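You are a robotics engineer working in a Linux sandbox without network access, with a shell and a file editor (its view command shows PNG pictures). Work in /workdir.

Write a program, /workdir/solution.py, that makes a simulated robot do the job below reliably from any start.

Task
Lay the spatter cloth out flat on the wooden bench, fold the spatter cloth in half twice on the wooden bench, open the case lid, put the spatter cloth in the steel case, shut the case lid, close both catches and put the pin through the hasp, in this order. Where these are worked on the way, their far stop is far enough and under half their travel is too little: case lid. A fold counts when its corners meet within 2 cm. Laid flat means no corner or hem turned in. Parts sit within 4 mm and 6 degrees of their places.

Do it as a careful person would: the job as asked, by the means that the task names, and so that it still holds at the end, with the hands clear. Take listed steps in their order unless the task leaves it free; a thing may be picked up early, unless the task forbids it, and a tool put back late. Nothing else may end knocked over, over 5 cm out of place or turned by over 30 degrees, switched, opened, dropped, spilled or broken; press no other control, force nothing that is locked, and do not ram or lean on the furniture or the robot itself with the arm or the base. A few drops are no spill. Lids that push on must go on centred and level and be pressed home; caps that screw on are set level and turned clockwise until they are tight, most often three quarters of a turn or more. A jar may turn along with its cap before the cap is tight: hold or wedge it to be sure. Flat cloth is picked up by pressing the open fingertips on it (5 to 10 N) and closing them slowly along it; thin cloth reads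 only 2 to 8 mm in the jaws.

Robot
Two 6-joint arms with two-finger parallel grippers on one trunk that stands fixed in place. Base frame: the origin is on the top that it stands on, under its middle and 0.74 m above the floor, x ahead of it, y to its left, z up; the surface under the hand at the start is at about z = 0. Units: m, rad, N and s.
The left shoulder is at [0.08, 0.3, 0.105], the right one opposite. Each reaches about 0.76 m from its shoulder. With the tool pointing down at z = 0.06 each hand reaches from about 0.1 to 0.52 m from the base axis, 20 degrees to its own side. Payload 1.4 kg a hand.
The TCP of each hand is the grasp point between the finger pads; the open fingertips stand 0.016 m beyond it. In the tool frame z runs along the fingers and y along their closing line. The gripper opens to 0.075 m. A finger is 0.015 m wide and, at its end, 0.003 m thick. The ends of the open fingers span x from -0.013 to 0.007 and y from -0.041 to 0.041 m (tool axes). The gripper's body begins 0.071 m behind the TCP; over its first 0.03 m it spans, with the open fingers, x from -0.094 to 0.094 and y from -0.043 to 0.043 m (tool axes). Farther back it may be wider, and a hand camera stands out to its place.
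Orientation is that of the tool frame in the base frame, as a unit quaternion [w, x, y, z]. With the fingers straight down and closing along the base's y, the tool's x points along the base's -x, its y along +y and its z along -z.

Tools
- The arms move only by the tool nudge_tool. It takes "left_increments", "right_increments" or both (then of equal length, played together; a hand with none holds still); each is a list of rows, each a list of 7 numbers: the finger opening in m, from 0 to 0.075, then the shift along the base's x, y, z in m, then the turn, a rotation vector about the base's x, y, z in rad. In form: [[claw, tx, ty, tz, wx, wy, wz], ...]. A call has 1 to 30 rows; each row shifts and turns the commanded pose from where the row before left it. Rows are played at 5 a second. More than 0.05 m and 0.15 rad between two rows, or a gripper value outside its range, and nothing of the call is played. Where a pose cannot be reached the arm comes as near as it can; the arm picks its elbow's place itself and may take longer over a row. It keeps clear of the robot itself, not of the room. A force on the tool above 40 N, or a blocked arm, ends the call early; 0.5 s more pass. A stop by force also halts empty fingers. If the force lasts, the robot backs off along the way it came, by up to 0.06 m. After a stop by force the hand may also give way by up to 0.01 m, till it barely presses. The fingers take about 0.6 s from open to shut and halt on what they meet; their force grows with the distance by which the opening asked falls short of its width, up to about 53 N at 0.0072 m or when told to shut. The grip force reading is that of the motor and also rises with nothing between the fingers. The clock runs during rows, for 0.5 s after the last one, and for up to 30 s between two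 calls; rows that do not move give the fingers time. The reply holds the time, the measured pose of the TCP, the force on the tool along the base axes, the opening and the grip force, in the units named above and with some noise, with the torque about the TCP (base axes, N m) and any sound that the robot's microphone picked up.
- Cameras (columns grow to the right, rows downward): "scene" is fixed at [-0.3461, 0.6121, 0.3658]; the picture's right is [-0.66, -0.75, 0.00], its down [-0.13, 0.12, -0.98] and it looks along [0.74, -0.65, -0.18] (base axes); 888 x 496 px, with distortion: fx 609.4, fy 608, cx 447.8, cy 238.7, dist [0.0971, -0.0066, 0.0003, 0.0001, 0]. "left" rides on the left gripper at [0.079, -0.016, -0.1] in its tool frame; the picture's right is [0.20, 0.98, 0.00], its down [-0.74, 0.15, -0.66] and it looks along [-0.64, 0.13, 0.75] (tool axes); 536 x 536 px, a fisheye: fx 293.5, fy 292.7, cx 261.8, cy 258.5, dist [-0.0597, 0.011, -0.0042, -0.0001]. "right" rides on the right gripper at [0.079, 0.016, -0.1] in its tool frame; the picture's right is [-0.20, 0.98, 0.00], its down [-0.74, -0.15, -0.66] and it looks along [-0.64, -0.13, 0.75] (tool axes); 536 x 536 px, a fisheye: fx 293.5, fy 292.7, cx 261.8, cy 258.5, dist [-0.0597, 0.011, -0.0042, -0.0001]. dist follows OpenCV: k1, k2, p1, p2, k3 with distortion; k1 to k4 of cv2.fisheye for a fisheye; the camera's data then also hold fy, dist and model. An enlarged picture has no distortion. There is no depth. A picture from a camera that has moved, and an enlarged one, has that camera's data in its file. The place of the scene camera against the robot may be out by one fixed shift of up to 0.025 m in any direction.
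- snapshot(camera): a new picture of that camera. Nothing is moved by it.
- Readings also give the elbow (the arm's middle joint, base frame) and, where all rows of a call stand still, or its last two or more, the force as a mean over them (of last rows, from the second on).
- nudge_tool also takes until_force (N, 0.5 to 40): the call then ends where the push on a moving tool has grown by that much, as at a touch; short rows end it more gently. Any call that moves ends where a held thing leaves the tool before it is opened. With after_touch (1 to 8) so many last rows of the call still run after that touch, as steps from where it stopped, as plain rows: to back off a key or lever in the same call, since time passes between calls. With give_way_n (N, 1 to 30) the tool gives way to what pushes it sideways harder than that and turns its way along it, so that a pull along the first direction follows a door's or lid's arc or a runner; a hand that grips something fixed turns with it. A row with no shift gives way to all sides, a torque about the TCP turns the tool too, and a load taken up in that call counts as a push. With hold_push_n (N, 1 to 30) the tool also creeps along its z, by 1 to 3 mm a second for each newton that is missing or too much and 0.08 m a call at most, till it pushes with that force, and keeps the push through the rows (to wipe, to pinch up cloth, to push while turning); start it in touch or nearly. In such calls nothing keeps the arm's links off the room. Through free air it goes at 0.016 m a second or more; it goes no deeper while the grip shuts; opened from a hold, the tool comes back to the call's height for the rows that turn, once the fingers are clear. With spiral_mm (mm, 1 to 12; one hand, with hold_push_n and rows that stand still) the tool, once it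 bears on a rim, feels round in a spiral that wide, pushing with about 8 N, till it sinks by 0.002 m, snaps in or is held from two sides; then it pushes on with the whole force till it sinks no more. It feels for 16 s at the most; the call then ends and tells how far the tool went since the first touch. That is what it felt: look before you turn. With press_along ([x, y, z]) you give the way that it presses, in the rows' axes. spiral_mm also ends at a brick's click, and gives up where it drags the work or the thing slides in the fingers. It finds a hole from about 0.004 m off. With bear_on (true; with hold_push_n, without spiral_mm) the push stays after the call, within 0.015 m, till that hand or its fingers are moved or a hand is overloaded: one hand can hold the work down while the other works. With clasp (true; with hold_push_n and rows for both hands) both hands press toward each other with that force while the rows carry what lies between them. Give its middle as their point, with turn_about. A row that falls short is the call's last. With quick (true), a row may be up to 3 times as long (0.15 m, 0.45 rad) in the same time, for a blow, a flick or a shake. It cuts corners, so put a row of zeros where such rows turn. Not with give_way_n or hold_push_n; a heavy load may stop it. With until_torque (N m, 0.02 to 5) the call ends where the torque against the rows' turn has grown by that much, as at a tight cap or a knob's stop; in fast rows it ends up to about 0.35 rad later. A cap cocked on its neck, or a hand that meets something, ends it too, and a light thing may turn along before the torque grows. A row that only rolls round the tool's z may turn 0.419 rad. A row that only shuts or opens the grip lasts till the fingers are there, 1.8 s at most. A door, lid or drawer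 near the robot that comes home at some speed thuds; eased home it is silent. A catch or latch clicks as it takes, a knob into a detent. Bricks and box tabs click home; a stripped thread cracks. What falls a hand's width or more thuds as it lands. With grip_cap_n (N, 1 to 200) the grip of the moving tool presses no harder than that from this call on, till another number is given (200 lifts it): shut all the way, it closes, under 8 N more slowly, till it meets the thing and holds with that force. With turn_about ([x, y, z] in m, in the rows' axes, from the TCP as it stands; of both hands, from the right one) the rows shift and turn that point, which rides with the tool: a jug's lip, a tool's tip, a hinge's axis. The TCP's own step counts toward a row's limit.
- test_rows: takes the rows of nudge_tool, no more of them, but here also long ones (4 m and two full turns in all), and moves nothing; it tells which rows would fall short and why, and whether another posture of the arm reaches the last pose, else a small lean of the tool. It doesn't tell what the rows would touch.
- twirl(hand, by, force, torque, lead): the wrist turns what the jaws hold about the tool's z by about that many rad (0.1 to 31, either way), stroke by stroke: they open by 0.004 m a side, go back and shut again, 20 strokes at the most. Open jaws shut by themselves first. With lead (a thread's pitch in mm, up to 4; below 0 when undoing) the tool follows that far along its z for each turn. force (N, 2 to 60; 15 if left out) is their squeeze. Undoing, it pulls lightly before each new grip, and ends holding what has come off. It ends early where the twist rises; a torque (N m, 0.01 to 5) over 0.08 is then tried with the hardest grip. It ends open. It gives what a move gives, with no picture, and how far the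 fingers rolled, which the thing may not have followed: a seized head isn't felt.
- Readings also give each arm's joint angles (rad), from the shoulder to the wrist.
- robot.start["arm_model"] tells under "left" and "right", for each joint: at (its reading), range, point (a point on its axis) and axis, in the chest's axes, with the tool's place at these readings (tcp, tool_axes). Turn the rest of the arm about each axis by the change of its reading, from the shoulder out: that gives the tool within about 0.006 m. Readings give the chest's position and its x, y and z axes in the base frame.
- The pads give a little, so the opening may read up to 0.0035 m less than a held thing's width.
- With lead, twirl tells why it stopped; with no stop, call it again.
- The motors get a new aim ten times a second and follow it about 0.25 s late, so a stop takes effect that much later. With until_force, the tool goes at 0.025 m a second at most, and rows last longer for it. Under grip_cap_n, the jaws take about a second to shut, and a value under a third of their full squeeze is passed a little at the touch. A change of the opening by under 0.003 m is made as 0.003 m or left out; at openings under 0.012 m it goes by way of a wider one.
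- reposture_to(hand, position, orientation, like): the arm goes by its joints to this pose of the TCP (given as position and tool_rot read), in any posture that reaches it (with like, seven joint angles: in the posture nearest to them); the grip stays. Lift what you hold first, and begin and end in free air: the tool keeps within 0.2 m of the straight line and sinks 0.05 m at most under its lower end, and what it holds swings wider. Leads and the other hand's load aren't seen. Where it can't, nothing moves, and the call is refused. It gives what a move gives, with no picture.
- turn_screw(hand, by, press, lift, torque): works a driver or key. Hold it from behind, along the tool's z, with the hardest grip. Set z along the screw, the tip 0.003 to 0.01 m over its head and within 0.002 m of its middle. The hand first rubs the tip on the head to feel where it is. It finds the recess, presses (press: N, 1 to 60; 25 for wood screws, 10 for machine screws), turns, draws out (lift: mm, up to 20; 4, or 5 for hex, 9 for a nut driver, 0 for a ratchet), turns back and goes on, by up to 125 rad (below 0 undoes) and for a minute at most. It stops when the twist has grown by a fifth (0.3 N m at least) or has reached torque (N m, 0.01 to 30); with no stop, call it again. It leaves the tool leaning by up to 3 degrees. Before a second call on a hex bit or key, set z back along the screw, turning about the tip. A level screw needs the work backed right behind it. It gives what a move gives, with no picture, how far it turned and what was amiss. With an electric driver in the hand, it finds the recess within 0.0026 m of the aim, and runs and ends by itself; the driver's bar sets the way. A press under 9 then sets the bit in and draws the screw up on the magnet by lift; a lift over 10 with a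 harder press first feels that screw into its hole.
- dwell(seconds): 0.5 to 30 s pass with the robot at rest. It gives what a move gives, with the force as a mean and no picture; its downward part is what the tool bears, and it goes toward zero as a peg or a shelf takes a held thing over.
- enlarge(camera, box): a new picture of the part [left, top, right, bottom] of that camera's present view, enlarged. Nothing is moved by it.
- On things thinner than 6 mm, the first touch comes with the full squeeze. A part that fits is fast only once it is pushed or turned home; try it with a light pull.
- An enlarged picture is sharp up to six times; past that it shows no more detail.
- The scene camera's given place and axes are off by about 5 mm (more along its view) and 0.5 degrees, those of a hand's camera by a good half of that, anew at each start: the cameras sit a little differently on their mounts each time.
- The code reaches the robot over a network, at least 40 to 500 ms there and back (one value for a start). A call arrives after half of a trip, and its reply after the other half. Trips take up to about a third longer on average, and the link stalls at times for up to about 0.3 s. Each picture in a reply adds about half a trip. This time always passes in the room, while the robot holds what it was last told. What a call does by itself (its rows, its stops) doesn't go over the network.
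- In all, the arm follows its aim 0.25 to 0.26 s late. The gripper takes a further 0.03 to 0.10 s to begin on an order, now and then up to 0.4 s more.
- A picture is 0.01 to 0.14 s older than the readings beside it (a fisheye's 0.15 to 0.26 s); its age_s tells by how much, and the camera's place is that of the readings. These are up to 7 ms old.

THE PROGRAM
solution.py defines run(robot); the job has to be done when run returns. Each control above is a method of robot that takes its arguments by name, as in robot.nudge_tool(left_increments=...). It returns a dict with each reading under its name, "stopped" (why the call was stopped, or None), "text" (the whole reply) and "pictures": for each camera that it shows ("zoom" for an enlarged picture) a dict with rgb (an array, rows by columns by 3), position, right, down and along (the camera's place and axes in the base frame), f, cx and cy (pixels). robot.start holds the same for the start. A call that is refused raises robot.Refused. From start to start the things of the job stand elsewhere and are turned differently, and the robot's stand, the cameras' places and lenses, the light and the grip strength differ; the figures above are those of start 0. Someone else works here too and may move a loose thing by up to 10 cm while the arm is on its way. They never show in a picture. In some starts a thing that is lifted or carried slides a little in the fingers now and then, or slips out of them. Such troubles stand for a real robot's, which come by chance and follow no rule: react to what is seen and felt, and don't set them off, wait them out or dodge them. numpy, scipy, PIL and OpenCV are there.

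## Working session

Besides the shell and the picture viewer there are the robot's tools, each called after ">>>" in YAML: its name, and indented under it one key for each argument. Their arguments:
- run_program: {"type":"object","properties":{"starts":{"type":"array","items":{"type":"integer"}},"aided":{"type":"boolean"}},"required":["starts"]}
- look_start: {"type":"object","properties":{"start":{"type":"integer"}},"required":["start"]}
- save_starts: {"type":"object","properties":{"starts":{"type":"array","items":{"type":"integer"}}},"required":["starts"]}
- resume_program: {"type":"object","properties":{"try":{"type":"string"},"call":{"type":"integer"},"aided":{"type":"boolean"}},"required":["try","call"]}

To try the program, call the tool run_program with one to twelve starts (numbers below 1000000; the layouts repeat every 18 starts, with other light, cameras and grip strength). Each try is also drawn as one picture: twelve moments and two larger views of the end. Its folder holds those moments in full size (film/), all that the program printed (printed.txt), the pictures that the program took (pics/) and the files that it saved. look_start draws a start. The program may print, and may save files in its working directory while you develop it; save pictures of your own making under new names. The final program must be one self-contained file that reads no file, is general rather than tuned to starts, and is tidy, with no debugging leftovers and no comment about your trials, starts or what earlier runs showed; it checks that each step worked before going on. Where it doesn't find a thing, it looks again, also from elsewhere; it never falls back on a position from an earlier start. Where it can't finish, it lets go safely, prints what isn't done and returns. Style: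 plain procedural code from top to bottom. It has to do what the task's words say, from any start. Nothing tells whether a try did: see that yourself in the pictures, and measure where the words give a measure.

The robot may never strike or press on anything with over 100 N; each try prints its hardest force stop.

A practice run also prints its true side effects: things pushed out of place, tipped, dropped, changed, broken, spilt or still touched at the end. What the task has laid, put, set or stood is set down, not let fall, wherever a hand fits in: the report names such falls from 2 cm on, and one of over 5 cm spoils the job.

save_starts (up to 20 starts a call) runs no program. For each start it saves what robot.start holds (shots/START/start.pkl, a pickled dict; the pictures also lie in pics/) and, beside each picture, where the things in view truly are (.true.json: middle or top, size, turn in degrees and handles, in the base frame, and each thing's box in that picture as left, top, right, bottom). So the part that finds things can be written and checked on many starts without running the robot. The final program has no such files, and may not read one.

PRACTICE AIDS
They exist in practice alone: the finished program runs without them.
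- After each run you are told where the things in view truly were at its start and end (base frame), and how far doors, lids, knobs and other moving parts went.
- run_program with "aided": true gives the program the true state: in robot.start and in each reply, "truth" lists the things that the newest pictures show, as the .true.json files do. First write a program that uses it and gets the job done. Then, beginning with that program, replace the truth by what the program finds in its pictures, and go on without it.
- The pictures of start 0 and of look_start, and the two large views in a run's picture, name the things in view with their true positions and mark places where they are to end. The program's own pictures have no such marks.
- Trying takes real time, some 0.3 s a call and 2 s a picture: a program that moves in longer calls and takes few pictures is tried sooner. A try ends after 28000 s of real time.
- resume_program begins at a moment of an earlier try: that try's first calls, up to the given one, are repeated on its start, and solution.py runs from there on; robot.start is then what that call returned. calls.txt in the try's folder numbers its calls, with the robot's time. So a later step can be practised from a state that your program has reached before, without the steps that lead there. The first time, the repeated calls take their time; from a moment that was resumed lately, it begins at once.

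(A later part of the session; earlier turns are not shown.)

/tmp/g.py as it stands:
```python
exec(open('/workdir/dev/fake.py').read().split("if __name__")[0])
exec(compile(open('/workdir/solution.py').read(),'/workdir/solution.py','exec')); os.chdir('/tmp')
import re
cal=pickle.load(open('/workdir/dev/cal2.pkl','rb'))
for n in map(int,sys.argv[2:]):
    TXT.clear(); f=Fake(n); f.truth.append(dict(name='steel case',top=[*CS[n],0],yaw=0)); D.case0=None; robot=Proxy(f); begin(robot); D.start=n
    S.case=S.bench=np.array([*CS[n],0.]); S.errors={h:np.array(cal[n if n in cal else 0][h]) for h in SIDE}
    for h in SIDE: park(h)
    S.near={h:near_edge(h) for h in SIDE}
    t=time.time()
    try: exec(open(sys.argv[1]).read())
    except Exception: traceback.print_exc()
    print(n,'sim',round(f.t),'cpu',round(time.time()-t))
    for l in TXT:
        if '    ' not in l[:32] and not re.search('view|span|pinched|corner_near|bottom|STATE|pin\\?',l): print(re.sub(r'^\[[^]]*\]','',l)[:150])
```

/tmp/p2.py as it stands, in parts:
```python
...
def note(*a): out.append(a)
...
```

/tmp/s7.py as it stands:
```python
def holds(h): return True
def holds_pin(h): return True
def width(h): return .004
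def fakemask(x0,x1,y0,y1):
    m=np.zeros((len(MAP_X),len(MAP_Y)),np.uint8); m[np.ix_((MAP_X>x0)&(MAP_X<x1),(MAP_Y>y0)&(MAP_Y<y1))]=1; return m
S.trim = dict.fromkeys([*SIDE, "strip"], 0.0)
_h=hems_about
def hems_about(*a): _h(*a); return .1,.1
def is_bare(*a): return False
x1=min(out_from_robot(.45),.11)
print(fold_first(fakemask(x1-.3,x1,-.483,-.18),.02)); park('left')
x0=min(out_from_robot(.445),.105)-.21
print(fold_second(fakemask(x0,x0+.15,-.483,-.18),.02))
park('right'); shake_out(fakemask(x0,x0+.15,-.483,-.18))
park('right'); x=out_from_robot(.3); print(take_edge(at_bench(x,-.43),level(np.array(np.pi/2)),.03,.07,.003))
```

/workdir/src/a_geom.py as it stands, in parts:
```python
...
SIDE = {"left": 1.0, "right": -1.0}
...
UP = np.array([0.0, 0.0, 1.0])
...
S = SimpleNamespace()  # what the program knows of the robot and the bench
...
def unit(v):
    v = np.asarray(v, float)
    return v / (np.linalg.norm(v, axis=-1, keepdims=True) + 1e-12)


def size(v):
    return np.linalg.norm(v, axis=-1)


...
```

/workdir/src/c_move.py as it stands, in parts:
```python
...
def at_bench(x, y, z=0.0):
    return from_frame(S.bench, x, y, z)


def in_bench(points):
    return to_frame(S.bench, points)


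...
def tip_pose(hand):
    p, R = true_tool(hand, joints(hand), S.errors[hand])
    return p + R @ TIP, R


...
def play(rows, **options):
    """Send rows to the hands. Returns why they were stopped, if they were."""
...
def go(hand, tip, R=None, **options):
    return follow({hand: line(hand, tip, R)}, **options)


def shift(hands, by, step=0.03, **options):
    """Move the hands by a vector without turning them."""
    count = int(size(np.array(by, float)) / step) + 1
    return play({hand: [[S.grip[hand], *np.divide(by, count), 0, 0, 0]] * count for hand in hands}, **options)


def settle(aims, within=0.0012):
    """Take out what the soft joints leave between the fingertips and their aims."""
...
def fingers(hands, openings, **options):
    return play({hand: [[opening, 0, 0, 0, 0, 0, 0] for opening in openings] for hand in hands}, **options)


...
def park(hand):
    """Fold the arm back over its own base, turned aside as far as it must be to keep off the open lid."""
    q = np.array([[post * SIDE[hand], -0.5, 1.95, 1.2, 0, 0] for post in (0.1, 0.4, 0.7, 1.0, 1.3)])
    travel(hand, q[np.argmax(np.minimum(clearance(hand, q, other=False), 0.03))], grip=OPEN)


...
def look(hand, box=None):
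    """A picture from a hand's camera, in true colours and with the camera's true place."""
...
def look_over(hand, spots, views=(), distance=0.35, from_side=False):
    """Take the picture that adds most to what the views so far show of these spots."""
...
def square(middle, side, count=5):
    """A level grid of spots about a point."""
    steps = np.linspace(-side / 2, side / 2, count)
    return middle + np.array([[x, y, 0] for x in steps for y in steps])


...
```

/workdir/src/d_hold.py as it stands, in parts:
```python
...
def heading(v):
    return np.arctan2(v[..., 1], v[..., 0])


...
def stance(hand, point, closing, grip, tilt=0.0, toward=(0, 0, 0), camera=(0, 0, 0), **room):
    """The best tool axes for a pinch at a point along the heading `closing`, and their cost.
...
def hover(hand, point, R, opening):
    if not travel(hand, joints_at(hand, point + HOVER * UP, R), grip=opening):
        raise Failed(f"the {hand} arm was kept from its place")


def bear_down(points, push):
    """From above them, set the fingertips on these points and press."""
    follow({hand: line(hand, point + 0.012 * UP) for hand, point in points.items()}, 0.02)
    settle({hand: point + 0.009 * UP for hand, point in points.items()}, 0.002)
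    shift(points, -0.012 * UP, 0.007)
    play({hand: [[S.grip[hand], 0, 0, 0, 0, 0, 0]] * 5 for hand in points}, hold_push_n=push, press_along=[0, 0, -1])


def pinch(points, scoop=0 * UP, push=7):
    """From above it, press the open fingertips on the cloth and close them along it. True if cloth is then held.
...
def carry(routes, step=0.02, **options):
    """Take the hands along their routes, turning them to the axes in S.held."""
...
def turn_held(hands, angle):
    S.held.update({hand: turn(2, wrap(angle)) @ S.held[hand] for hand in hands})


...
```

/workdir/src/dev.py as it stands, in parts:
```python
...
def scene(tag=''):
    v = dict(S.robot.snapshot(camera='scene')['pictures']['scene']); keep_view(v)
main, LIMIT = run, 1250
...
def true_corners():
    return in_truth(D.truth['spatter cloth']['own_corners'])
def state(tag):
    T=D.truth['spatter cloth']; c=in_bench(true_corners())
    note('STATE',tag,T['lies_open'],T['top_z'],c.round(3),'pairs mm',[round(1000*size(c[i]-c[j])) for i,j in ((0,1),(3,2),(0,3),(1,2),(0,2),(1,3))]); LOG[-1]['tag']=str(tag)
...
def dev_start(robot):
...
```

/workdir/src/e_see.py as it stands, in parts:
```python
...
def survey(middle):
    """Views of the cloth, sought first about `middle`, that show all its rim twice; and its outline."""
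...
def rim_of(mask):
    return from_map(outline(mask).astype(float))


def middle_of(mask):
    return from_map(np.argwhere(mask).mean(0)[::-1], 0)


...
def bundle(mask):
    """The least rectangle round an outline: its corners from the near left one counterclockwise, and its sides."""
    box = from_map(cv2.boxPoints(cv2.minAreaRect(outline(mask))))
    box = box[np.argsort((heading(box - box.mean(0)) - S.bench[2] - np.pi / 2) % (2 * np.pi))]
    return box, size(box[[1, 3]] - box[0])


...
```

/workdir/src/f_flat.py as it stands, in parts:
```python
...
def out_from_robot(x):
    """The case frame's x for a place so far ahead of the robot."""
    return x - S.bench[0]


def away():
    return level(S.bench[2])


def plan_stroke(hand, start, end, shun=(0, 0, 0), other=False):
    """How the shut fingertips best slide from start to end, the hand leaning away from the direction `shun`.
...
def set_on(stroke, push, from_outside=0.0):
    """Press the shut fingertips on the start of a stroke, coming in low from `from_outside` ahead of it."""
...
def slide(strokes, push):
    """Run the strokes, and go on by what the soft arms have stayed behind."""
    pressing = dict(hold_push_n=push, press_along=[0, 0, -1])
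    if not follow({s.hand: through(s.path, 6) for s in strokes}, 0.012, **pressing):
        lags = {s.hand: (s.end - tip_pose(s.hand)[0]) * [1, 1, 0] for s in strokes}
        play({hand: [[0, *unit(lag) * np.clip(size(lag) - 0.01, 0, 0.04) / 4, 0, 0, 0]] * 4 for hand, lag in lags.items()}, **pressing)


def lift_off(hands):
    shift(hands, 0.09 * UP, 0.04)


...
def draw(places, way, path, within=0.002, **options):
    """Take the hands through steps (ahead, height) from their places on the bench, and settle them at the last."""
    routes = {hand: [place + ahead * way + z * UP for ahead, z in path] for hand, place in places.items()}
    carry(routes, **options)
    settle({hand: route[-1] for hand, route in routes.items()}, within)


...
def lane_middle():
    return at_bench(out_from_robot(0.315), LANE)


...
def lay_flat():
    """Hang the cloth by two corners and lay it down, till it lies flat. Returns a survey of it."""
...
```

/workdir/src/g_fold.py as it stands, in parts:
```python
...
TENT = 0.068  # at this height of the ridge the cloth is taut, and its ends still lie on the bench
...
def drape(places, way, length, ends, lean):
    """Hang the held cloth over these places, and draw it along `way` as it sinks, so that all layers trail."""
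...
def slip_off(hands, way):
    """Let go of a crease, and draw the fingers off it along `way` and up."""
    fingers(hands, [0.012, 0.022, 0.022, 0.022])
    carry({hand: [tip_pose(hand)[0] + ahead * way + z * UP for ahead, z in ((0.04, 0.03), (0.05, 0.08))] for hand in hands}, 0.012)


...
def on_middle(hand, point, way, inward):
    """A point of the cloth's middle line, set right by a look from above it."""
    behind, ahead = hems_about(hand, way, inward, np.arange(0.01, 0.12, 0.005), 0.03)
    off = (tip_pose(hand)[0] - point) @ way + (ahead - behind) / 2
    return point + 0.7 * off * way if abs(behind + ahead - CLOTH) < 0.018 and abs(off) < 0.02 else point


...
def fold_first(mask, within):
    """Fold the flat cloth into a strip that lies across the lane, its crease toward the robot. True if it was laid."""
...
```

```bash
cd /workdir; cat > /tmp/k2.py <<'EOF'
import re,sys,numpy as np
run=sys.argv[1]
for s in sys.argv[2:]:
    on=False; print('==',s); n=0
    for l in open(f'/workdir/runs/{run}_start{s}/log.txt'):
        if 'ridge2' in l: on=True
        if 'STATE hang' in l and on: break
        m=re.search(r'view \d+ (\S+) (\S+) (\[\[.*\]\])',l)
        if m and on:
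            c=np.array(eval(m[3]))*1000
            L=np.argsort(-c[:,1]); l_,r_=L[:2],L[2:]
            if n==0:
                l_=l_[np.argsort(c[l_,2])]; r_=r_[np.argsort(c[r_,2])]; ids=(l_[0],r_[0],l_[1],r_[1]); c0=c.copy()
            n+=1
            Bl,Br,Tl,Tr=c[list(ids)]
            print(f'  {m[2][-28:]:28s} gB {303-np.linalg.norm((Bl-Br)[:2]):5.0f} gT {303-np.linalg.norm((Tl-Tr)[:2]):5.0f}  T-B left {(Tl-Bl).round()} right {(Tr-Br).round()} dxB {(Bl-c0[ids[0]])[0]:.0f} {(Br-c0[ids[1]])[0]:.0f}')
EOF
python3 /tmp/k2.py 043 109 6 4 7 108 116 121 115 | cut -c1-130
```

```text
== 109
  _middle/on_middle/hems_about gB     2 gT    -2  T-B left [-4.  3.  2.] right [ 6. -1.  2.] dxB 0 0
  ond/raise_strip_middle/pinch gB     2 gT    -2  T-B left [-4.  3.  2.] right [ 5. -1.  2.] dxB 0 0
  ond/raise_strip_middle/pinch gB    13 gT     9  T-B left [-5.  3.  2.] right [ 5. -1.  2.] dxB -18 -18
  /raise_strip_middle/close_on gB    13 gT     9  T-B left [-5.  2.  2.] right [ 5. -2.  2.] dxB -17 -17
  /raise_strip_middle/close_on gB    31 gT    27  T-B left [-4.  1.  3.] right [ 5. -3.  2.] dxB -8 -8
  /raise_strip_middle/close_on gB    36 gT    33  T-B left [-3.  1.  2.] right [ 4. -2.  2.] dxB -5 -3
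  /raise_strip_middle/close_on gB    33 gT    30  T-B left [-3.  0.  2.] right [ 3. -3.  2.] dxB -5 -3
  second/ends_match/hems_about gB    96 gT    92  T-B left [-3.  1.  2.] right [ 4. -3.  2.] dxB 0 2
  fold_twice/fold_second/drape gB   286 gT   271  T-B left [-2. 11.  1.] right [ 7. -5. -1.] dxB 58 60
== 6
  _middle/on_middle/hems_about gB    -2 gT    -3  T-B left [ 3. -4.  1.] right [11. -5.  2.] dxB 0 0
  ond/raise_strip_middle/pinch gB    -2 gT    -4  T-B left [ 3. -3.  1.] right [10. -5.  2.] dxB 0 0
  ond/raise_strip_middle/pinch gB    18 gT    17  T-B left [ 2. -3.  2.] right [ 7. -4.  2.] dxB -20 -8
  /raise_strip_middle/close_on gB    19 gT    19  T-B left [ 1. -3.  2.] right [ 5. -3.  3.] dxB -22 -7
  /raise_strip_middle/close_on gB    33 gT    29  T-B left [-1.  2.  2.] right [ 7. -2.  2.] dxB -15 -2
  /raise_strip_middle/close_on gB    36 gT    33  T-B left [0. 1. 2.] right [10. -1.  3.] dxB -15 1
  /raise_strip_middle/close_on gB    35 gT    32  T-B left [-1.  1.  2.] right [ 9. -1.  3.] dxB -15 1
  second/ends_match/hems_about gB    99 gT    98  T-B left [0. 1. 2.] right [10.  0.  3.] dxB -1 11
  fold_twice/fold_second/drape gB   279 gT   266  T-B left [-5.  1.  4.] right [  4. -13.   5.] dxB 17 20
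== 4
  _middle/on_middle/hems_about gB     1 gT    -3  T-B left [3. 1. 2.] right [ 4. -3.  2.] dxB 0 0
  ond/raise_strip_middle/pinch gB     1 gT    -3  T-B left [3. 1. 2.] right [ 3. -3.  1.] dxB 0 0
  ond/raise_strip_middle/pinch gB    22 gT    17  T-B left [2. 1. 2.] right [ 3. -4.  2.] dxB -17 -13
  /raise_strip_middle/close_on gB    24 gT    19  T-B left [3. 2. 2.] right [ 2. -3.  1.] dxB -16 -13
  /raise_strip_middle/close_on gB    34 gT    28  T-B left [1. 4. 2.] right [ 3. -2.  2.] dxB -12 -8
  /raise_strip_middle/close_on gB    37 gT    32  T-B left [1. 3. 2.] right [ 4. -2.  2.] dxB -11 -5
  second/ends_match/hems_about gB    94 gT    90  T-B left [2. 2. 2.] right [ 4. -2.  2.] dxB 3 14
  fold_twice/fold_second/drape gB   284 gT   275  T-B left [-13.  -9.   0.] right [ 7. -3.  3.] dxB 0 4
== 7
  _middle/on_middle/hems_about gB    -1 gT    -3  T-B left [ 3. -5.  2.] right [ 5. -7.  3.] dxB 0 0
  ond/raise_strip_middle/pinch gB    -0 gT    -3  T-B left [ 3. -5.  2.] right [ 4. -8.  3.] dxB 0 0
  ond/raise_strip_middle/pinch gB    15 gT    14  T-B left [ 2. -5.  2.] right [ 1. -6.  3.] dxB -23 -12
  /raise_strip_middle/close_on gB    31 gT    50  T-B left [ 2. -4.  2.] right [ 9. 16.  1.] dxB -49 -16
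  /raise_strip_middle/close_on gB    39 gT    72  T-B left [  5. -13.   3.] right [12. 20. -1.] dxB -39 -12
  /raise_strip_middle/close_on gB    39 gT    69  T-B left [  3. -12.   2.] right [11. 19. -1.] dxB -36 -12
  /raise_strip_middle/close_on gB    40 gT    74  T-B left [  6. -16.   2.] right [11. 19. -1.] dxB -35 -12
  /raise_strip_middle/close_on gB    39 gT    73  T-B left [  5. -16.   3.] right [11. 19. -1.] dxB -35 -12
  /raise_strip_middle/close_on gB    40 gT    74  T-B left [  5. -16.   3.] right [11. 19. -1.] dxB -34 -12
  /raise_strip_middle/close_on gB    39 gT    73  T-B left [  5. -16.   3.] right [11. 19. -1.] dxB -35 -12
  /raise_strip_middle/close_on gB    48 gT    88  T-B left [ -3. -21.   2.] right [10. 20. -2.] dxB -36 -11
  /raise_strip_middle/close_on gB    38 gT    75  T-B left [  1. -18.   3.] right [10. 20. -2.] dxB -39 -11
  /raise_strip_middle/close_on gB    48 gT    87  T-B left [ -4. -20.   2.] right [10. 20. -2.] dxB -37 -11
  second/ends_match/hems_about gB   121 gT   160  T-B left [ -6. -21.   2.] right [11. 20. -2.] dxB -31 -13
  fold_twice/fold_second/drape gB   280 gT   260  T-B left [-14.  -6.  19.] right [12.  2. 22.] dxB -9 16
== 108
  _middle/on_middle/hems_about gB    -3 gT    -4  T-B left [ 4. -4.  1.] right [ 1. -5.  1.] dxB 0 0
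  ond/raise_strip_middle/pinch gB    -3 gT    -4  T-B left [ 3. -4.  2.] right [ 1. -5.  1.] dxB 0 0
  ond/raise_strip_middle/pinch gB    12 gT    12  T-B left [ 2. -5.  2.] right [ 1. -5.  1.] dxB -26 -13
  /raise_strip_middle/close_on gB    28 gT    42  T-B left [ -5. -11.   2.] right [-1.  3.  2.] dxB -29 -19
  /raise_strip_middle/close_on gB    40 gT    72  T-B left [ -1. -17.   2.] right [ 9. 16. -1.] dxB -20 -12
  /raise_strip_middle/close_on gB    38 gT    73  T-B left [  1. -19.   2.] right [ 9. 16.  0.] dxB -18 -12
  /raise_strip_middle/close_on gB    36 gT    74  T-B left [  1. -19.   2.] right [12. 20. -1.] dxB -18 -13
  second/ends_match/hems_about gB   105 gT   145  T-B left [ -2. -19.   3.] right [ 9. 22. -1.] dxB -4 0
  fold_twice/fold_second/drape gB   280 gT   269  T-B left [-3. -1. 23.] right [ 14. -12.  25.] dxB 12 4
== 116
  _middle/on_middle/hems_about gB    -2 gT    -5  T-B left [1. 2. 2.] right [-8. -1.  0.] dxB 0 0
  ond/raise_strip_middle/pinch gB    -2 gT    -5  T-B left [1. 2. 2.] right [-7. -1.  0.] dxB 0 -1
  ond/raise_strip_middle/pinch gB    17 gT    15  T-B left [0. 1. 3.] right [-7. -1.  0.] dxB -16 -15
  /raise_strip_middle/close_on gB    19 gT    17  T-B left [0. 1. 3.] right [-8. -1.  0.] dxB -16 -14
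  /raise_strip_middle/close_on gB    29 gT    27  T-B left [1. 1. 3.] right [-7. -1.  0.] dxB -14 -7
  /raise_strip_middle/close_on gB    36 gT    33  T-B left [0. 1. 2.] right [-7. -2.  0.] dxB -10 -2
  second/ends_match/hems_about gB   105 gT   102  T-B left [0. 1. 2.] right [-7. -2.  0.] dxB 7 21
  fold_twice/fold_second/drape gB   278 gT   293  T-B left [-11.  10.   1.] right [8. 6. 2.] dxB 35 11
== 121
  _middle/on_middle/hems_about gB     2 gT     2  T-B left [ 1. -3.  3.] right [ 3. -3.  2.] dxB 0 0
  ond/raise_strip_middle/pinch gB     2 gT     2  T-B left [ 1. -3.  3.] right [ 3. -3.  2.] dxB 0 0
  ond/raise_strip_middle/pinch gB    11 gT    11  T-B left [-1. -4.  5.] right [ 1. -4.  3.] dxB -18 -16
  /raise_strip_middle/close_on gB    15 gT    16  T-B left [-2. -4.  5.] right [ 0. -3.  2.] dxB -19 -18
  /raise_strip_middle/close_on gB    29 gT    29  T-B left [-2. -3.  5.] right [ 0. -3.  3.] dxB -14 -10
  /raise_strip_middle/close_on gB    35 gT    34  T-B left [-2. -3.  5.] right [ 0. -4.  2.] dxB -8 -6
  second/ends_match/hems_about gB    90 gT    89  T-B left [-2. -2.  7.] right [ 0. -3.  2.] dxB 12 12
  fold_twice/fold_second/drape gB   285 gT   249  T-B left [17.  5. 15.] right [-13. -27.  -3.] dxB 4 6
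== 115
  _middle/on_middle/hems_about gB    -2 gT    -4  T-B left [ 4. -3.  1.] right [ 5. -5.  1.] dxB 0 0
  ond/raise_strip_middle/pinch gB    -2 gT    -4  T-B left [ 4. -3.  1.] right [ 4. -5.  1.] dxB 0 0
  ond/raise_strip_middle/pinch gB    14 gT    12  T-B left [ 3. -3.  1.] right [ 3. -5.  1.] dxB -18 -13
  /raise_strip_middle/close_on gB    19 gT    18  T-B left [ 3. -3.  2.] right [ 2. -4.  1.] dxB -39 -13
  /raise_strip_middle/close_on gB    30 gT    27  T-B left [-1.  1.  2.] right [ 3. -2.  2.] dxB -30 -7
  /raise_strip_middle/close_on gB    36 gT    33  T-B left [1. 0. 2.] right [ 3. -3.  1.] dxB -24 -6
  /raise_strip_middle/close_on gB    73 gT    74  T-B left [ 2. -3.  2.] right [ 4. -1.  2.] dxB -18 -3
  second/ends_match/hems_about gB   145 gT   144  T-B left [ 2. -3.  1.] right [ 4. -4.  1.] dxB -12 5
  unfold/survey/look_over      gB   162 gT   159  T-B left [ 2. -1.  1.] right [ 4. -4.  1.] dxB -9 5
  unfold/survey/look_over      gB   162 gT   159  T-B left [ 2. -1.  1.] right [ 4. -4.  1.] dxB -9 5
  unfold/survey/look_over      gB   162 gT   159  T-B left [ 2. -1.  1.] right [ 4. -4.  1.] dxB -9 5
  unfold/survey/look_over      gB   162 gT   159  T-B left [ 2. -1.  1.] right [ 4. -4.  1.] dxB -9 5
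  unfold/shake_out/pinch       gB   156 gT   153  T-B left [ 1. -1.  1.] right [ 5. -4.  2.] dxB -12 5
  unfold/shake_out/pinch       gB   179 gT   177  T-B left [ 0. -2.  2.] right [ 5. -4.  1.] dxB 21 11
  fold_twice/unfold/shake_out  gB   230 gT   179  T-B left [-31.  26.  42.] right [26. -5. 34.] dxB 41 53
  unfold/survey/look_over      gB   179 gT   107  T-B left [-47.   4.  -8.] right [36. -9. 13.] dxB -155 -72
  unfold/survey/look_over      gB   179 gT   107  T-B left [-47.   4.  -8.] right [36. -9. 13.] dxB -155 -72
  unfold/survey/look_over      gB   179 gT   107  T-B left [-47.   4.  -8.] right [36. -9. 13.] dxB -155 -72
  unfold/shake_out/pinch       gB   192 gT   111  T-B left [-57.   7.  -5.] right [ 36. -10.   0.] dxB -141 -74
  unfold/shake_out/pinch       gB   195 gT   136  T-B left [-58.   4.  -6.] right [12. -8.  2.] dxB -138 -72
  fold_twice/unfold/shake_out  gB   160 gT   236  T-B left [ 85. -51. 100.] right [-24.  94. 248.] dxB -14 29
  unfold/survey/look_over      gB   190 gT   112  T-B left [23. 24.  0.] right [-259.   62.  -21.] dxB -13 80
  unfold/survey/look_over      gB   190 gT   112  T-B left [23. 24.  0.] right [-259.   62.  -21.] dxB -13 80
  unfold/shake_out/pinch       gB   191 gT   109  T-B left [24. 23.  1.] right [-258.   62.   -2.] dxB -13 77
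  unfold/shake_out/pinch       gB   205 gT   106  T-B left [21. 24.  0.] right [-241.   68.  -14.] dxB -5 62
  fold_twice/unfold/shake_out  gB   257 gT   246  T-B left [ -43.   24. -102.] right [  51.    1. -250.] dxB 53 8
  lay_flat/survey/look_over    gB    66 gT   216  T-B left [-49.  16.   0.] right [190.  98.  15.] dxB 57 -180
  lay_flat/survey/look_over    gB    66 gT   216  T-B left [-49.  16.   0.] right [190.  98.  15.] dxB 57 -180
  lay_flat/survey/look_over    gB    66 gT   216  T-B left [-49.  16.   0.] right [190.  98.  15.] dxB 57 -180
  turn_heap/survey/look_over   gB    62 gT   196  T-B left [-40. -48.   0.] right [-70. 183.  -5.] dxB -12 -89
  turn_heap/survey/look_over   gB    62 gT   196  T-B left [-40. -48.   0.] right [-70. 183.  -5.] dxB -12 -89
  turn_heap/survey/look_over   gB    62 gT   196  T-B left [-40. -48.   0.] right [-70. 183.  -5.] dxB -12 -89
  turn_heap/survey/look_over   gB    62 gT   196  T-B left [-40. -48.   0.] right [-70. 183.  -5.] dxB -12 -89
  ear_corners/survey/look_over gB    53 gT   171  T-B left [-36. -13.   0.] right [ -3. 198.  22.] dxB -19 -182
  ear_corners/survey/look_over gB    53 gT   171  T-B left [-36. -13.   0.] right [ -3. 198.  22.] dxB -19 -182
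  ear_corners/survey/look_over gB    53 gT   171  T-B left [-36. -13.   0.] right [ -3. 198.  22.] dxB -19 -182
  ear_corners/survey/look_over gB    55 gT   162  T-B left [-29.  -2.   0.] right [  8. 213.  30.] dxB -29 -202
  ear_corners/survey/look_over gB    55 gT   162  T-B left [-29.  -2.   0.] right [  8. 213.  30.] dxB -29 -202
  ear_corners/survey/look_over gB    55 gT   162  T-B left [-29.  -2.   0.] right [  8. 213.  30.] dxB -29 -202
  ear_corners/survey/look_over gB    55 gT   162  T-B left [-29.  -2.   0.] right [  8. 213.  30.] dxB -29 -202
  ear_corners/survey/look_over gB    51 gT   156  T-B left [-29.  -2.   0.] right [  3. 215.  22.] dxB -29 -204
  ear_corners/survey/look_over gB    51 gT   156  T-B left [-29.  -2.   0.] right [  3. 215.  22.] dxB -29 -204
  ear_corners/survey/look_over gB    51 gT   156  T-B left [-29.  -2.   0.] right [  3. 215.  22.] dxB -29 -204
  ear_corners/survey/look_over gB    51 gT   156  T-B left [-29.  -2.   0.] right [  3. 215.  22.] dxB -29 -204
  ke_near_corners/take_corners gB    51 gT   156  T-B left [-29.  -2.   0.] right [  3. 215.  22.] dxB -29 -204
  ke_near_corners/take_corners gB    51 gT   156  T-B left [-29.  -2.   0.] right [  3. 215.  22.] dxB -29 -204
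  r_corners/take_corners/pinch gB    65 gT   146  T-B left [-22.   2.   0.] right [ -9. 238.  38.] dxB -36 -195
  r_corners/take_corners/pinch gB    65 gT   146  T-B left [-22.   2.   0.] right [ -9. 238.  38.] dxB -36 -195
  r_corners/take_corners/pinch gB    74 gT   135  T-B left [-14.   6.  -1.] right [-17. 232.  11.] dxB -45 -200
  r_corners/take_corners/pinch gB    74 gT   135  T-B left [-14.   6.  -1.] right [-17. 232.  11.] dxB -45 -200
  ear_corners/survey/look_over gB    75 gT   130  T-B left [-14.   6.  -1.] right [-13. 257. -13.] dxB -45 -198
  ear_corners/survey/look_over gB    75 gT   130  T-B left [-14.   6.  -1.] right [-13. 257. -13.] dxB -45 -198
  ear_corners/survey/look_over gB    75 gT   130  T-B left [-14.   6.  -1.] right [-13. 257. -13.] dxB -45 -198
  ear_corners/survey/look_over gB    75 gT   130  T-B left [-14.   6.  -1.] right [-13. 257. -13.] dxB -45 -198
  ear_corners/survey/look_over gB    72 gT   123  T-B left [-14.   6.  -1.] right [-17. 264. -15.] dxB -45 -200
  ear_corners/survey/look_over gB    72 gT   123  T-B left [-14.   6.  -1.] right [-17. 264. -15.] dxB -45 -200
  ear_corners/survey/look_over gB    72 gT   123  T-B left [-14.   6.  -1.] right [-17. 264. -15.] dxB -45 -200
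  ear_corners/survey/look_over gB    72 gT   123  T-B left [-14.   6.  -1.] right [-17. 264. -15.] dxB -45 -200
  ke_near_corners/take_corners gB    72 gT   123  T-B left [-14.   6.  -1.] right [-17. 264. -15.] dxB -45 -200
  ke_near_corners/take_corners gB    72 gT   123  T-B left [-14.   6.  -1.] right [-17. 264. -15.] dxB -45 -200
  r_corners/take_corners/pinch gB    74 gT   123  T-B left [-14.   6.  -1.] right [-19. 263.  -9.] dxB -45 -198
  r_corners/take_corners/pinch gB    74 gT   123  T-B left [-14.   6.  -1.] right [-19. 263.  -9.] dxB -45 -198
  r_corners/take_corners/pinch gB    70 gT   143  T-B left [-9. 11. -1.] right [ 16. 256. -20.] dxB -52 -216
  r_corners/take_corners/pinch gB    70 gT   143  T-B left [-9. 11. -1.] right [ 16. 256. -20.] dxB -52 -216
  lay_flat/lay_sheet/hang      gB   250 gT   291  T-B left [-18. 291.   4.] right [  9. 258. -33.] dxB 93 55
  lay_flat/survey/look_over    gB     9 gT    18  T-B left [  0. 306.   0.] right [  8. 285. -20.] dxB 48 -245
  lay_flat/survey/look_over    gB     9 gT    18  T-B left [  0. 306.   0.] right [  8. 285. -20.] dxB 48 -245
  lay_flat/survey/look_over    gB     9 gT    18  T-B left [  0. 306.   0.] right [  8. 285. -20.] dxB 48 -245
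  lay_flat/survey/look_over    gB     9 gT    18  T-B left [  0. 306.   0.] right [  8. 285. -20.] dxB 48 -245
  _middle/on_middle/hems_about gB     9 gT    18  T-B left [  0. 306.   0.] right [  8. 285. -20.] dxB 48 -245
  _middle/on_middle/hems_about gB     9 gT    18  T-B left [  0. 306.   0.] right [  8. 285. -20.] dxB 48 -245
  old_first/raise_middle/pinch gB     9 gT    18  T-B left [  0. 306.   0.] right [  8. 285. -20.] dxB 48 -245
  old_first/raise_middle/pinch gB     9 gT    18  T-B left [  0. 306.   0.] right [  8. 285. -20.] dxB 48 -245
```

```bash
cd /workdir; sed -n '1,/^def find_case/p' src/c_move.py | grep -v '^$' | head -c 13500; python3 - <<'EOF'
import re
print(open('/workdir/dev/mk.py').read()[:1500])
EOF
```

```text
# ---------------------------------------------------------------- keeping clear
# The case's frame has x along the hinge and y from the catches to the hinge. The bench's frame is the case's as it
# is first found. In it, these bound the free bench:
LEAFLET_X, TRAY_X, TRAY_Y, FIXTURE_Y = 0.12, -0.025, -0.507, 0.2
PILE = 0.09  # what lies loose on the bench is no higher
def from_frame(frame, x, y, z):
    return np.stack(np.broadcast_arrays(x, y, z), -1) @ turn(2, frame[2]).T + [frame[0], frame[1], 0]
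def to_frame(frame, points):
    return (np.asarray(points, float) - [frame[0], frame[1], 0]) @ turn(2, frame[2])
def at_case(x, y, z=0.0):
    return from_frame(S.case, x, y, z)
def at_bench(x, y, z=0.0):
    return from_frame(S.bench, x, y, z)
def in_bench(points):
    return to_frame(S.bench, points)
def body(hand, q, grip, errors=None):
    """Centres and radii of spheres that cover the arm. The fingers come first and the upper arm last."""
    errors = S.errors[hand] if errors is None else errors
    half = grip / 2
    finger = ((0.002, 0.002, 0.012, 0.004), (-0.002, 0.003, 0, 0.008), (-0.008, 0.004, -0.015, 0.012),
              (-0.012, 0.007, -0.035, 0.016), (-0.006, 0.012, -0.058, 0.015), (-0.04, 0.008, -0.052, 0.02),
              (-0.08, 0.012, -0.06, 0.014))
    gripper = [[x, side * (half + y), z, r] for x, y, z, r in finger for side in (1, -1)]
    gripper += [[x, y, -0.083, 0.017] for x in (-0.078, -0.044, -0.012) for y in (-0.03, 0.03)]
    gripper += [[-0.07, 0, -0.105, 0.03], [-0.044, 0, -0.115, 0.034], [-0.044, 0, -0.15, 0.034],
                [0.03, -0.008 * SIDE[hand], -0.11, 0.01], [0.085, -0.016 * SIDE[hand], -0.104, 0.02]]
    parts = ([[0, 0, z, 0.038] for z in (0, 0.07, 0.14, 0.2)],
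             [[0, 0, 0, 0.05]] + [[-0.06, 0, z, 0.035] for z in (0.05, 0.11, 0.17)],
             [[-0.07, 0, 0, 0.044], [-0.03, 0, -0.04, 0.035], [0, 0, -0.074, 0.045]], gripper)
    centres = [origin[..., None, :] + np.array(part)[:, :3] @ np.swapaxes(R, -1, -2)
               for (origin, R), part in zip(links(hand, q + errors[:6]), parts)]
    radii = np.concatenate([np.array(part)[:, 3] for part in parts[::-1]])
    return np.concatenate(centres[::-1], -2) + errors[6:9], radii
def box_distance(points, low, high):
    gap = np.maximum(np.array(low) - points, points - np.array(high))
    return size(np.maximum(gap, 0)) + np.minimum(gap.max(-1), 0)
def own_clearance(hand, q, grip, other):
    """How far the arm keeps from the robot itself, beyond the room that the robot insists on."""
    centres, radii = body(hand, q, grip, np.zeros(9))
    own = size(centres[..., :-4, None, :] - centres[..., None, -4:-1, :]).min(-1) - radii[-1] - 0.012
    own[..., -4:] = 1
    centres, radii = centres[..., :-4, :], radii[:-4]
    gaps = [own, size(centres[..., :2]) - np.where(centres[..., 2] < 0.12, 0.062, 0.04)]
    gaps += [box_distance(centres, [0.025, y - 0.1, -1], [0.095, y + 0.1, 0.07]) - 0.017 for y in (-0.3, 0.3)]
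    if other is not False:
        other = joints(OTHER[hand]) if other is True else other
        theirs, their_radii = body(OTHER[hand], other, S.grip[OTHER[hand]], np.zeros(9))
        squares = (centres ** 2).sum(-1)[..., None] + (theirs ** 2).sum(-1)[..., None, :]
        apart = np.sqrt(abs(squares - 2 * centres @ np.swapaxes(theirs, -1, -2)))
        gaps.append((apart - their_radii).min(-1) - 0.015)
    return (np.min(gaps, 0) - radii).min(-1)
def case_boxes():
    """The ring, the catches, and the shut case with its handle or the walls and lid of the open one."""
    boxes = [([-0.14, -0.087], [-0.106, -0.063, 0.056]), ([-0.088, -0.14], [0.088, -0.106, 0.06])]
    boxes += [([x - 0.018, -0.168], [x + 0.018, -0.106, 0.042]) for x in (-0.07, 0.07)]
    if not S.lid_open:
        return boxes + [([-0.112, -0.115], [0.112, 0.12, 0.056]), ([-0.052, -0.072], [0.052, -0.058, 0.088])]
    boxes += [([x - 0.003, -0.115], [x + 0.003, 0.115, 0.05]) for x in (-0.109, 0.109)]
    boxes += [([-0.112, y], [0.112, 0.19, z]) for y, z in ((0.106, 0.09), (0.115, 0.16), (0.13, 0.29))]
    return boxes + [([-0.112, -0.115], [0.112, -0.106, 0.05])]
def clearance(hand, q, grip=OPEN, floor=0.0, case=True, other=True):
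    """The arm's least distance from the room. The bench counts as `floor` high, and not for the fingers at 0."""
    centres, radii = body(hand, q, grip)
    local, radii = in_bench(centres[..., :-4, :]), radii[:-4]
    bench = local[..., 2] - floor
    if floor == 0:
        bench[..., :8] = 1
    boxes = [([-1, -2], [TRAY_X, TRAY_Y, 0.012]), ([-1, -2], [TRAY_X, TRAY_Y - 0.02, 0.045]), ([-1, FIXTURE_Y], [1, 2, 0.075])]
    gaps = [bench, 0.866 * (LEAFLET_X - local[..., 0]) + 0.5 * local[..., 2]]
    gaps += [box_distance(local, [*low, -1], high) for low, high in boxes]
    if case:
        local = to_frame(S.case, centres[..., :-4, :])
        gaps += [box_distance(local, [*low, -1], high) for low, high in case_boxes()]
    return np.nan_to_num(np.minimum((np.min(gaps, 0) - radii).min(-1), own_clearance(hand, q, grip, other)), nan=-1.0)
# ---------------------------------------------------------------- moving
def joints(hand):
    return read_joints(S.reply, hand)
def tip_pose(hand):
    p, R = true_tool(hand, joints(hand), S.errors[hand])
    return p + R @ TIP, R
def joints_at(hand, tip, R):
    return readings_for(hand, tip - R @ TIP, R)
def width(hand):
    return S.reply[hand + "_grip_width"]
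def angle_between(A, B):
    return np.arccos(np.clip(((A * B).sum((-1, -2)) - 1) / 2, -1, 1))
def hand_axes(yaw, lean=0.0):
    """Fingers down and closing across the heading `yaw`, their tips leaning forward along it."""
    return turn(2, yaw) @ turn(1, -np.asarray(lean)) @ DOWN
def play(rows, **options):
    """Send rows to the hands. Returns why they were stopped, if they were."""
    for first in range(0, max(map(len, rows.values())), 30):
        part = {hand: np.array(r[first:first + 30], float) for hand, r in rows.items()}
        S.reply = S.robot.nudge_tool(**{hand + "_increments": r.tolist() for hand, r in part.items()}, **options)
        S.grip.update({hand: r[-1, 0] for hand, r in part.items()})
        if S.reply["stopped"]:
            return S.reply["stopped"]
    return None
def follow(paths, step=0.035, grip=None, **options):
    """Run the hands together along finely spaced paths of joint readings, at most `step` a row."""
    poses = {hand: forward(hand, path) for hand, path in paths.items()}
    if any(np.isnan(p).any() for p, _ in poses.values()):
        raise Failed("a place is out of reach")
    effort = np.max([np.maximum(size(np.diff(p, axis=0)) / step, angle_between(R[1:], R[:-1]) / 0.135)
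                     for p, R in poses.values()], 0)
    effort = np.r_[0, np.cumsum(effort + 1e-6)]
    marks = np.linspace(0, effort[-1], int(effort[-1]) + 2)
    rows = {}
    for hand, path in paths.items():
        p, R = forward(hand, np.stack([np.interp(marks, effort, joint) for joint in np.transpose(path)], -1))
        turns = Rotation.from_matrix(R[1:] @ R[:-1].transpose(0, 2, 1)).as_rotvec()
        rows[hand] = np.c_[np.full(len(turns), S.grip[hand] if grip is None else grip), np.diff(p, axis=0), turns]
    return play(rows, **options)
def through(waypoints, pieces=12):
    """A finely spaced path through joint waypoints."""
    return np.concatenate([np.linspace(a, b, pieces, axis=-2) for a, b in zip(waypoints, waypoints[1:])], -2)
def line(hand, tip, R=None):
    """The joint path on which the fingertips go straight to a place."""
    start, R0 = tip_pose(hand)
    share = np.linspace(0, 1, 25)[:, None]
    turning = np.zeros(3) if R is None else Rotation.from_matrix(R @ R0.T).as_rotvec()
    return joints_at(hand, start + share * (tip - start), spin(share * turning) @ R0)
def go(hand, tip, R=None, **options):
    return follow({hand: line(hand, tip, R)}, **options)
def shift(hands, by, step=0.03, **options):
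    """Move the hands by a vector without turning them."""
    count = int(size(np.array(by, float)) / step) + 1
    return play({hand: [[S.grip[hand], *np.divide(by, count), 0, 0, 0]] * count for hand in hands}, **options)
def settle(aims, within=0.0012):
    """Take out what the soft joints leave between the fingertips and their aims."""
    for gain in (1, 0.8, 0.6, 0.5):
        misses = {hand: aim - tip_pose(hand)[0] for hand, aim in aims.items()}
        rows = {hand: [[S.grip[hand], *miss * min(gain, 0.03 / size(miss)), 0, 0, 0]]
                for hand, miss in misses.items() if size(miss) > within}
        if not rows or play(rows):
            return
def fingers(hands, openings, **options):
    return play({hand: [[opening, 0, 0, 0, 0, 0, 0] for opening in openings] for hand in hands}, **options)
def travel(hand, goal, grip=None, floor=PILE):
    """Take the arm through free air to the joint readings `goal`, round what is in the way."""
    start = joints(hand)
    spread = np.linspace(0, 0.7, 240)[:, None] * [1, 1, 1, 1, 0.5, 0.3]
    vias = np.clip((start + goal) / 2 + spread * S.random.normal(size=spread.shape), JOINT_LOW + 0.06, JOINT_HIGH - 0.06)
    paths = through([start + 0 * vias, vias, goal + 0 * vias], 9)
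    tight = np.maximum(0.03 - clearance(hand, paths, floor=floor), 0) + 0.3 * np.maximum(0.05 - joint_room(paths), 0)
    via = vias[np.argmin(size(vias - start) + size(vias - goal) + 1000 * (tight ** 2).sum(1) + 10 * tight.sum(1))]
    if follow({hand: through([start, via, goal], 20)}, step=0.045, grip=grip):
        raise Failed(f"the {hand} arm met something on its way")
    return size(forward(hand, joints(hand))[0] - forward(hand, goal)[0]) < 0.03
def park(hand):
    """Fold the arm back over its own base, turned aside as far as it must be to keep off the open lid."""
    q = np.array([[post * SIDE[hand], -0.5, 1.95, 1.2, 0, 0] for post in (0.1, 0.4, 0.7, 1.0, 1.3)])
    travel(hand, q[np.argmax(np.minimum(clearance(hand, q, other=False), 0.03))], grip=OPEN)
# ---------------------------------------------------------------- looking
def arms_in_sight(hand, q):
    """The spheres that can hide something from this hand's camera: its own arm above the wrist, and the other arm."""
    (own, own_radii), (theirs, their_radii) = body(hand, q, OPEN), body(OTHER[hand], joints(OTHER[hand]), OPEN)
    fixed = np.r_[theirs, [arm_base(h) - 0.05 * UP for h in SIDE]]
    fixed = np.broadcast_to(fixed, own.shape[:-2] + fixed.shape)
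    return np.concatenate([own[..., -8:, :], fixed], -2), np.r_[own_radii[-8:], their_radii, 0.05, 0.05] + 0.008
def white_balance(picture):
    """The colour gains that make the gripper's body, at the foot of its camera's picture, a neutral grey."""
    grey = picture["rgb"][455:530, 225:305].mean((0, 1))
    return grey[1] / grey
def look(hand, box=None):
    """A picture from a hand's camera, in true colours and with the camera's true place."""
    if box is None:
        view = S.robot.snapshot(camera=hand)["pictures"][hand]
    else:
        view = S.robot.enlarge(camera=hand, box=[int(b) for b in box])["pictures"]["zoom"]
    view = dict(view, hand=hand, q=joints(hand), grip=width(hand), arms=arms_in_sight(hand, joints(hand)))
    view["eye"], view["axes"] = true_camera(hand, view["q"], S.errors[hand])
    view["rgb"] = np.clip(view["rgb"] * S.balance[hand] + 0.5, 0, 255).astype(np.uint8)
    keep_view(view)  # dev
    return view
def viewpoints(hand, target, near, far, count=6000, slants=(0, 1)):
    """Reachable joint readings from which the camera sees the target above the fingers."""
    slant, bearing, roll, distance = S.random.uniform([slants[0], 0, 0, near], [slants[1], 7, 7, far], (count, 4)).T
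    camera = turn(2, bearing) @ turn(1, np.pi - slant) @ turn(2, roll)
    eye = target - camera[..., 2] * distance[:, None]
    eye0, axes0 = true_camera(hand, joints(hand), S.errors[hand])
    p0, R0 = true_tool(hand, joints(hand), S.errors[hand])
    R = camera @ turn(0, -0.48) @ axes0.T @ R0
    q = readings_for(hand, eye + R @ (R0.T @ (p0 - eye0)), R)
    good = joint_room(q) > 0.1
    good[good] = clearance(hand, q[good], floor=PILE) > 0.025
    if not good.any():
        raise Failed("there is no view of a place")
    return q[good]
def behind_arms(eye, directions, centres, radii):
    centres = centres - eye[..., None, :]
    grazing = np.sqrt(np.maximum((centres ** 2).sum(-1) - radii ** 2, 0))
    return (directions @ np.swapaxes(centres, -1, -2) > grazing[..., None, :]).any(-1)
def shows(hand, q, spots):
    """Which spots the camera has in clear sight at joint readings q, and the way from it to each."""
    eye, axes = true_camera(hand, q, S.errors[hand])
    lens = S.robot.start["pictures"][hand]
    ways = spots - eye[..., None, :]
    u, v = np.moveaxis(to_pixels(lens, ways @ axes) - [lens["cx"], lens["cy"]], -1, 0)
    clear = (np.hypot(u, v) < 245) & (v < 0.6 * np.maximum(0, abs(u) - 100) - 55)
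    return clear & ~behind_arms(eye, unit(ways), *arms_in_sight(hand, q)), ways
def look_over(hand, spots, views=(), distance=0.35, from_side=False):
    """Take the picture that adds most to what the views so far show of these spots."""
    spots = np.reshape(spots, (-1, 3))
    q = viewpoints(hand, spots.mean(0), 0.6 * distance, 1.5 * distance, 8000, (1.2, 1.7) if from_side else (0, 1))
    clear, ways = shows(hand, q, spots)
    worth = clear * abs(from_side - unit(ways)[..., 2] ** 2) * np.minimum(distance / size(ways), 1)
    for view in views:
        seen, old_ways = shows(view["hand"], view["q"], spots)
        worth *= np.where(seen, 0.4 * np.minimu# mk.py [experiment [RUN]] : dev build (with the saved states of that run, for resumes) ; mk.py final : the plain program
import sys,pickle,glob,re,zlib,base64
src=''.join(open(f).read() for f in sorted(glob.glob('/workdir/src/[a-z]_*.py')))
if sys.argv[1:]==['final']:
    src=''.join(l for l in src.splitlines(True) if not l.rstrip().endswith('# dev'))
else:
    src+=open('/workdir/src/dev.py').read()
    if len(sys.argv)>1: src+=open(f'/workdir/src/{sys.argv[1]}.py').read()
    saved={}
    for run in sys.argv[2:]:
        for d in glob.glob(f'/workdir/runs/{int(run):03d}_*'):
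            L=pickle.load(open(d+'/log.pkl','rb')); s=int(re.search(r'start(\d+)',d).group(1))
            v=[v for v in L['views'] if v.get('model')=='fisheye']
            sc=[u['position'] for u in L['views'] if not u.get('hand')]
            if 'case0' not in L:
                import numpy as np
                L['case0']=np.array({0:(.37,.095),3:(.37,.045),4:(.42,.095),6:(.42,.095),10:(.42,.095),7:(.42,.045),12:(.42,.045),8:(.32,.145),16:(.32,.145),9:(.37,.095),13:(.37,.145),17:(.32,.195)}.get(s%18,(.32,.095))+(0,)); L['state']=dict(errors=L['state']['errors'],bench=L['state']['case'])
            if v: saved[s]=dict(scene=sc[0] if sc else saved.get(s,{}).get('scene',[9,9,9]),state=L['state'],case0=L['case0'],q=[u['q'].round(4).tolist() for u in v]+saved.get(s,{}).get('q',[]))
    if saved: src+=f"\nSAVED={base64.b64encode(zlib.compress(pickle.dumps(saved)))!r}\n"
open('/workdir/solution.py','w')
```

```bash
cd /workdir; mkdir -p src/old/r043; cp src/[a-z]_*.py src/old/r043/; cat > src/x22.py <<'EOF'


def st(tag):
    look('right'); state(tag)
def is_strip():
    c = true_corners(); d = np.sort(size(c[:, None] - c), 1)
    return d[:, 1].max() < .02 and d[:, 2].min() > .28
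def ridge(mask, pull, share):
    box, middle = bundle(mask)[0], middle_of(mask)
    way, across = unit(box[1] - box[0]), unit(box[3] - box[0])
    rim = rim_of(mask) - middle
    edges = rim[abs(rim @ way) < 0.03] @ across
    crease, breadth = middle + edges.min() * across, np.ptp(edges)
    point = crease + 0.006 * across
    R, cost = stance("right", point, heading(way), 0.068)
    note("ridge2", cost, R[:, 2], breadth)
    hover("right", point, R, 0.068)
    point = on_middle("right", point, way, across)
    pinch({"right": point}); st('gathered')
    for d in np.arange(.015, pull + .001, .015):
        p = point - d * across + .010 * UP
        carry({"right": [p]}, .008); settle({"right": p}, .002); st(f'pull{1000*d:.0f}')
    p = p * [1, 1, 0] + (share * breadth - .006) * across
    fingers(["right"], [0.012, 0.03]); shift(["right"], 0.035 * UP)
    go("right", p + 0.045 * UP, stance("right", p + 0.006 * UP, heading(way), 0.055)[0], grip=0.055); st('over')
    go("right", p + 0.011 * UP); settle({"right": p + 0.006 * UP})
    play({"right": [[o, 0, 0, 0.0002 * (-1) ** k, 0, 0, 0] for k, o in enumerate([*np.arange(0.05, 0, -0.004), 0, 0, 0])]})
    S.held["right"] = tip_pose("right")[1]; st('closed'); note("closed", width("right"))
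    draw({"right": p}, way, [(0, TENT)], 0.003, step=0.012); st('tent')
    return way
def rub(start, end, push):
    s = plan_stroke('right', start, end); set_on(s, push); a = tip_pose('right')[0]
    slide([s], push); note('rubbed', in_bench(a), in_bench(tip_pose('right')[0])); st('rubbing'); lift_off(['right'])
def funnel(gap, far):
    right = np.cross(away(), UP); d = unit(right - away()); c = true_corners().mean(0) * [1, 1, 0]
    p = c - .018 * d; R, cost = stance('right', p, heading(d) + np.pi / 2, gap); note('funnel', cost)
    hover('right', p, R, gap); bear_down({'right': p}, 2); st('before')
    for _ in range(2):
        play({'right': [[gap, *(far / 16 * d), 0, 0, 0]] * 8}, hold_push_n=2, press_along=[0, 0, -1]); note('at', in_bench(tip_pose('right')[0]), in_bench(c)); st('funnelled')
    shift(['right'], .05 * UP - .01 * d); st('after')
def main(robot):
    global LIMIT
    dev_start(robot); LIMIT = 620
    k = STARTS.index(D.start) if D.start in STARTS else 0
    S.trim = dict.fromkeys([*SIDE, "strip"], 0.0)
    while not fold_first(lay_flat()[1], .009): pass
    mask = survey(lane_middle())[1]; state('fold1')
    if not is_strip(): return
    pull, share = (.045, .03, .06)[k % 3], (.55, .47)[k // 2 % 2]; note('KIND', pull, share)
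    way = ridge(mask, pull, share)
    length, right = 0.135, np.cross(away(), UP)
    turn_held(["right"], heading(right) - heading(way)); upright = S.held['right']
    carry({"right": [tip_pose("right")[0] * [1, 1, 0] + (length + 0.025) * UP]}, 0.012)
    base = at_bench(out_from_robot(0.30), -0.17 if S.bench[0] > .4 else -.19); at = {'right': base}
    path = [(0.11, length - 0.03), (0.145, length - 0.045), (0.175, length - 0.075), (0.19, 0.035), (0.2, 0.016)]
    drape(at, right, length, path, 0.6); scene()
    end = 0.2
    for op in (('low', 'comb'), ('comb', 'side'), ('side', 'low'))[k // 4]:
        z = tip_pose('right')[0][2]
        if op == 'low': end += .02; draw(at, right, [(end, .006)], .002, step=.008)
        if op == 'side': at = {'right': at['right'] + .035 * away()}; end += .02; draw(at, right, [(end, z)], .003, step=.008)
        if op == 'comb':
            p = tip_pose('right')[0] * [1, 1, 0] - .092 * right + .02 * away()
            s = plan_stroke('left', p, p + .002 * right, shun=right, other=True); note('comb', s.cost)
            if s.cost > 3: continue
            set_on(s, 3); st('pinned'); look('left')
            end += .025; draw(at, right, [(end + .005, z)], .006, step=.004); st('pulled'); lift_off(['left']); park('left')
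        st(op)
    gripped, R = tip_pose('right')
    slip_off(["right"], 0.6 * right); st('fold2')
    look_over('left', square(true_corners().mean(0) + .07 * right - .07 * away(), .1), distance=.3); park('left')
    if k % 2:
        p = gripped * [1, 1, 0] + .004 * right + .008 * UP
        go('right', p - .05 * R[:, 2], R, grip=.04); st('near'); go('right', p, step=.012); settle({'right': p}, .002); st('round')
        play({"right": [[o, 0, 0, 0.0002 * (-1) ** j, 0, 0, 0] for j, o in enumerate([*np.arange(0.036, 0, -0.004), 0, 0, 0])]}); st('regrip'); note('closed', width('right'))
        S.held['right'] = upright
        carry({"right": [tip_pose("right")[0] * [1, 1, 0] + (length + 0.025) * UP]}, 0.012)
        drape({'right': base}, right, length, path, 0.6); slip_off(["right"], 0.6 * right); st('again')
    for op in (('iron', 'funnel'), ('funnel', 'iron'))[k // 2 % 2]:
        c = true_corners().mean(0) * [1, 1, 0]
        if op == 'iron':
            p = c + .10 * right - .035 * away(); rub(p, p + .03 * right, 3); st('ironed')
        else: funnel(.036, .075)
    note('DONE')
STARTS = [6, 0, 10, 108, 4, 116, 115, 109, 7, 110, 111, 112]
EOF
python3 dev/mk.py x22 21 28 42 && timeout 250 python3 /tmp/g.py /tmp/s7.py 7 2>&1 | tail -5; grep -h "STATE flat" runs/042_*/log.txt runs/028_*/log.txt | wc -l; for d in runs/042_* runs/028_*; do echo -n "$d "; grep -m1 "flat? 0.9[6-9]\|flat? 1" $d/log.txt | cut -c1-30; echo; done | grep -v '^$' | head -30
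```

```text
 carry right room 0.1412 clear 0.01738 jump 0.03681 z [0.13,0.35,-0.93] y [-0.03,0.94,0.35]
 carry right room 0.1416 clear 0.05817 jump 0.1173 z [0.66,0.03,-0.75] y [-0.75,-0.03,-0.66]
 carry right room 0.1416 clear 0.03084 jump 0.09935 z [0.01,0.03,-1.0] y [-1.0,-0.03,-0.01]
 carry right room 0.1629 clear 0.03084 jump 0.05981 z [0.03,0.02,-1.0] y [-1.0,-0.03,-0.03]
 take_edge 0.00323 [0.0,0.0699,-0.9976]
102
runs/042_start109 [156 t=300 w=634] flat? 0.9998
runs/042_start111 [316 t=512 w=1145] flat? 0.998
runs/042_start115 [135 t=225 w=471] flat? 0.989 
runs/042_start116 [160 t=257 w=544] flat? 0.9955
runs/042_start117 [336 t=538 w=1202] flat? 0.989
runs/042_start120 [346 t=538 w=1118] flat? 0.961
runs/042_start121 
runs/042_start14 
runs/042_start16 [160 t=274 w=568] flat? 1.014 
runs/042_start17 [304 t=609 w=1176] flat? 0.993
runs/042_start5 
runs/042_start6 [162 t=291 w=527] flat? 0.9942
runs/028_start108 [191 t=339 w=668] flat? 0.9945
runs/028_start109 [149 t=307 w=578] flat? 0.9945
runs/028_start110 [211 t=348 w=663] flat? 0.9815
runs/028_start111 [192 t=344 w=673] flat? 0.9629
runs/028_start112 [163 t=327 w=607] flat? 0.9841
runs/028_start115 [201 t=346 w=699] flat? 0.9987
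runs/028_start116 [152 t=258 w=528] flat? 0.9828
runs/028_start117 [256 t=427 w=803] flat? 0.9728
runs/028_start118 [194 t=349 w=701] flat? 1.003 
runs/028_start120 [232 t=370 w=774] flat? 0.9684
runs/028_start121 [469 t=848 w=1671] flat? 0.994
runs/028_start125 
```

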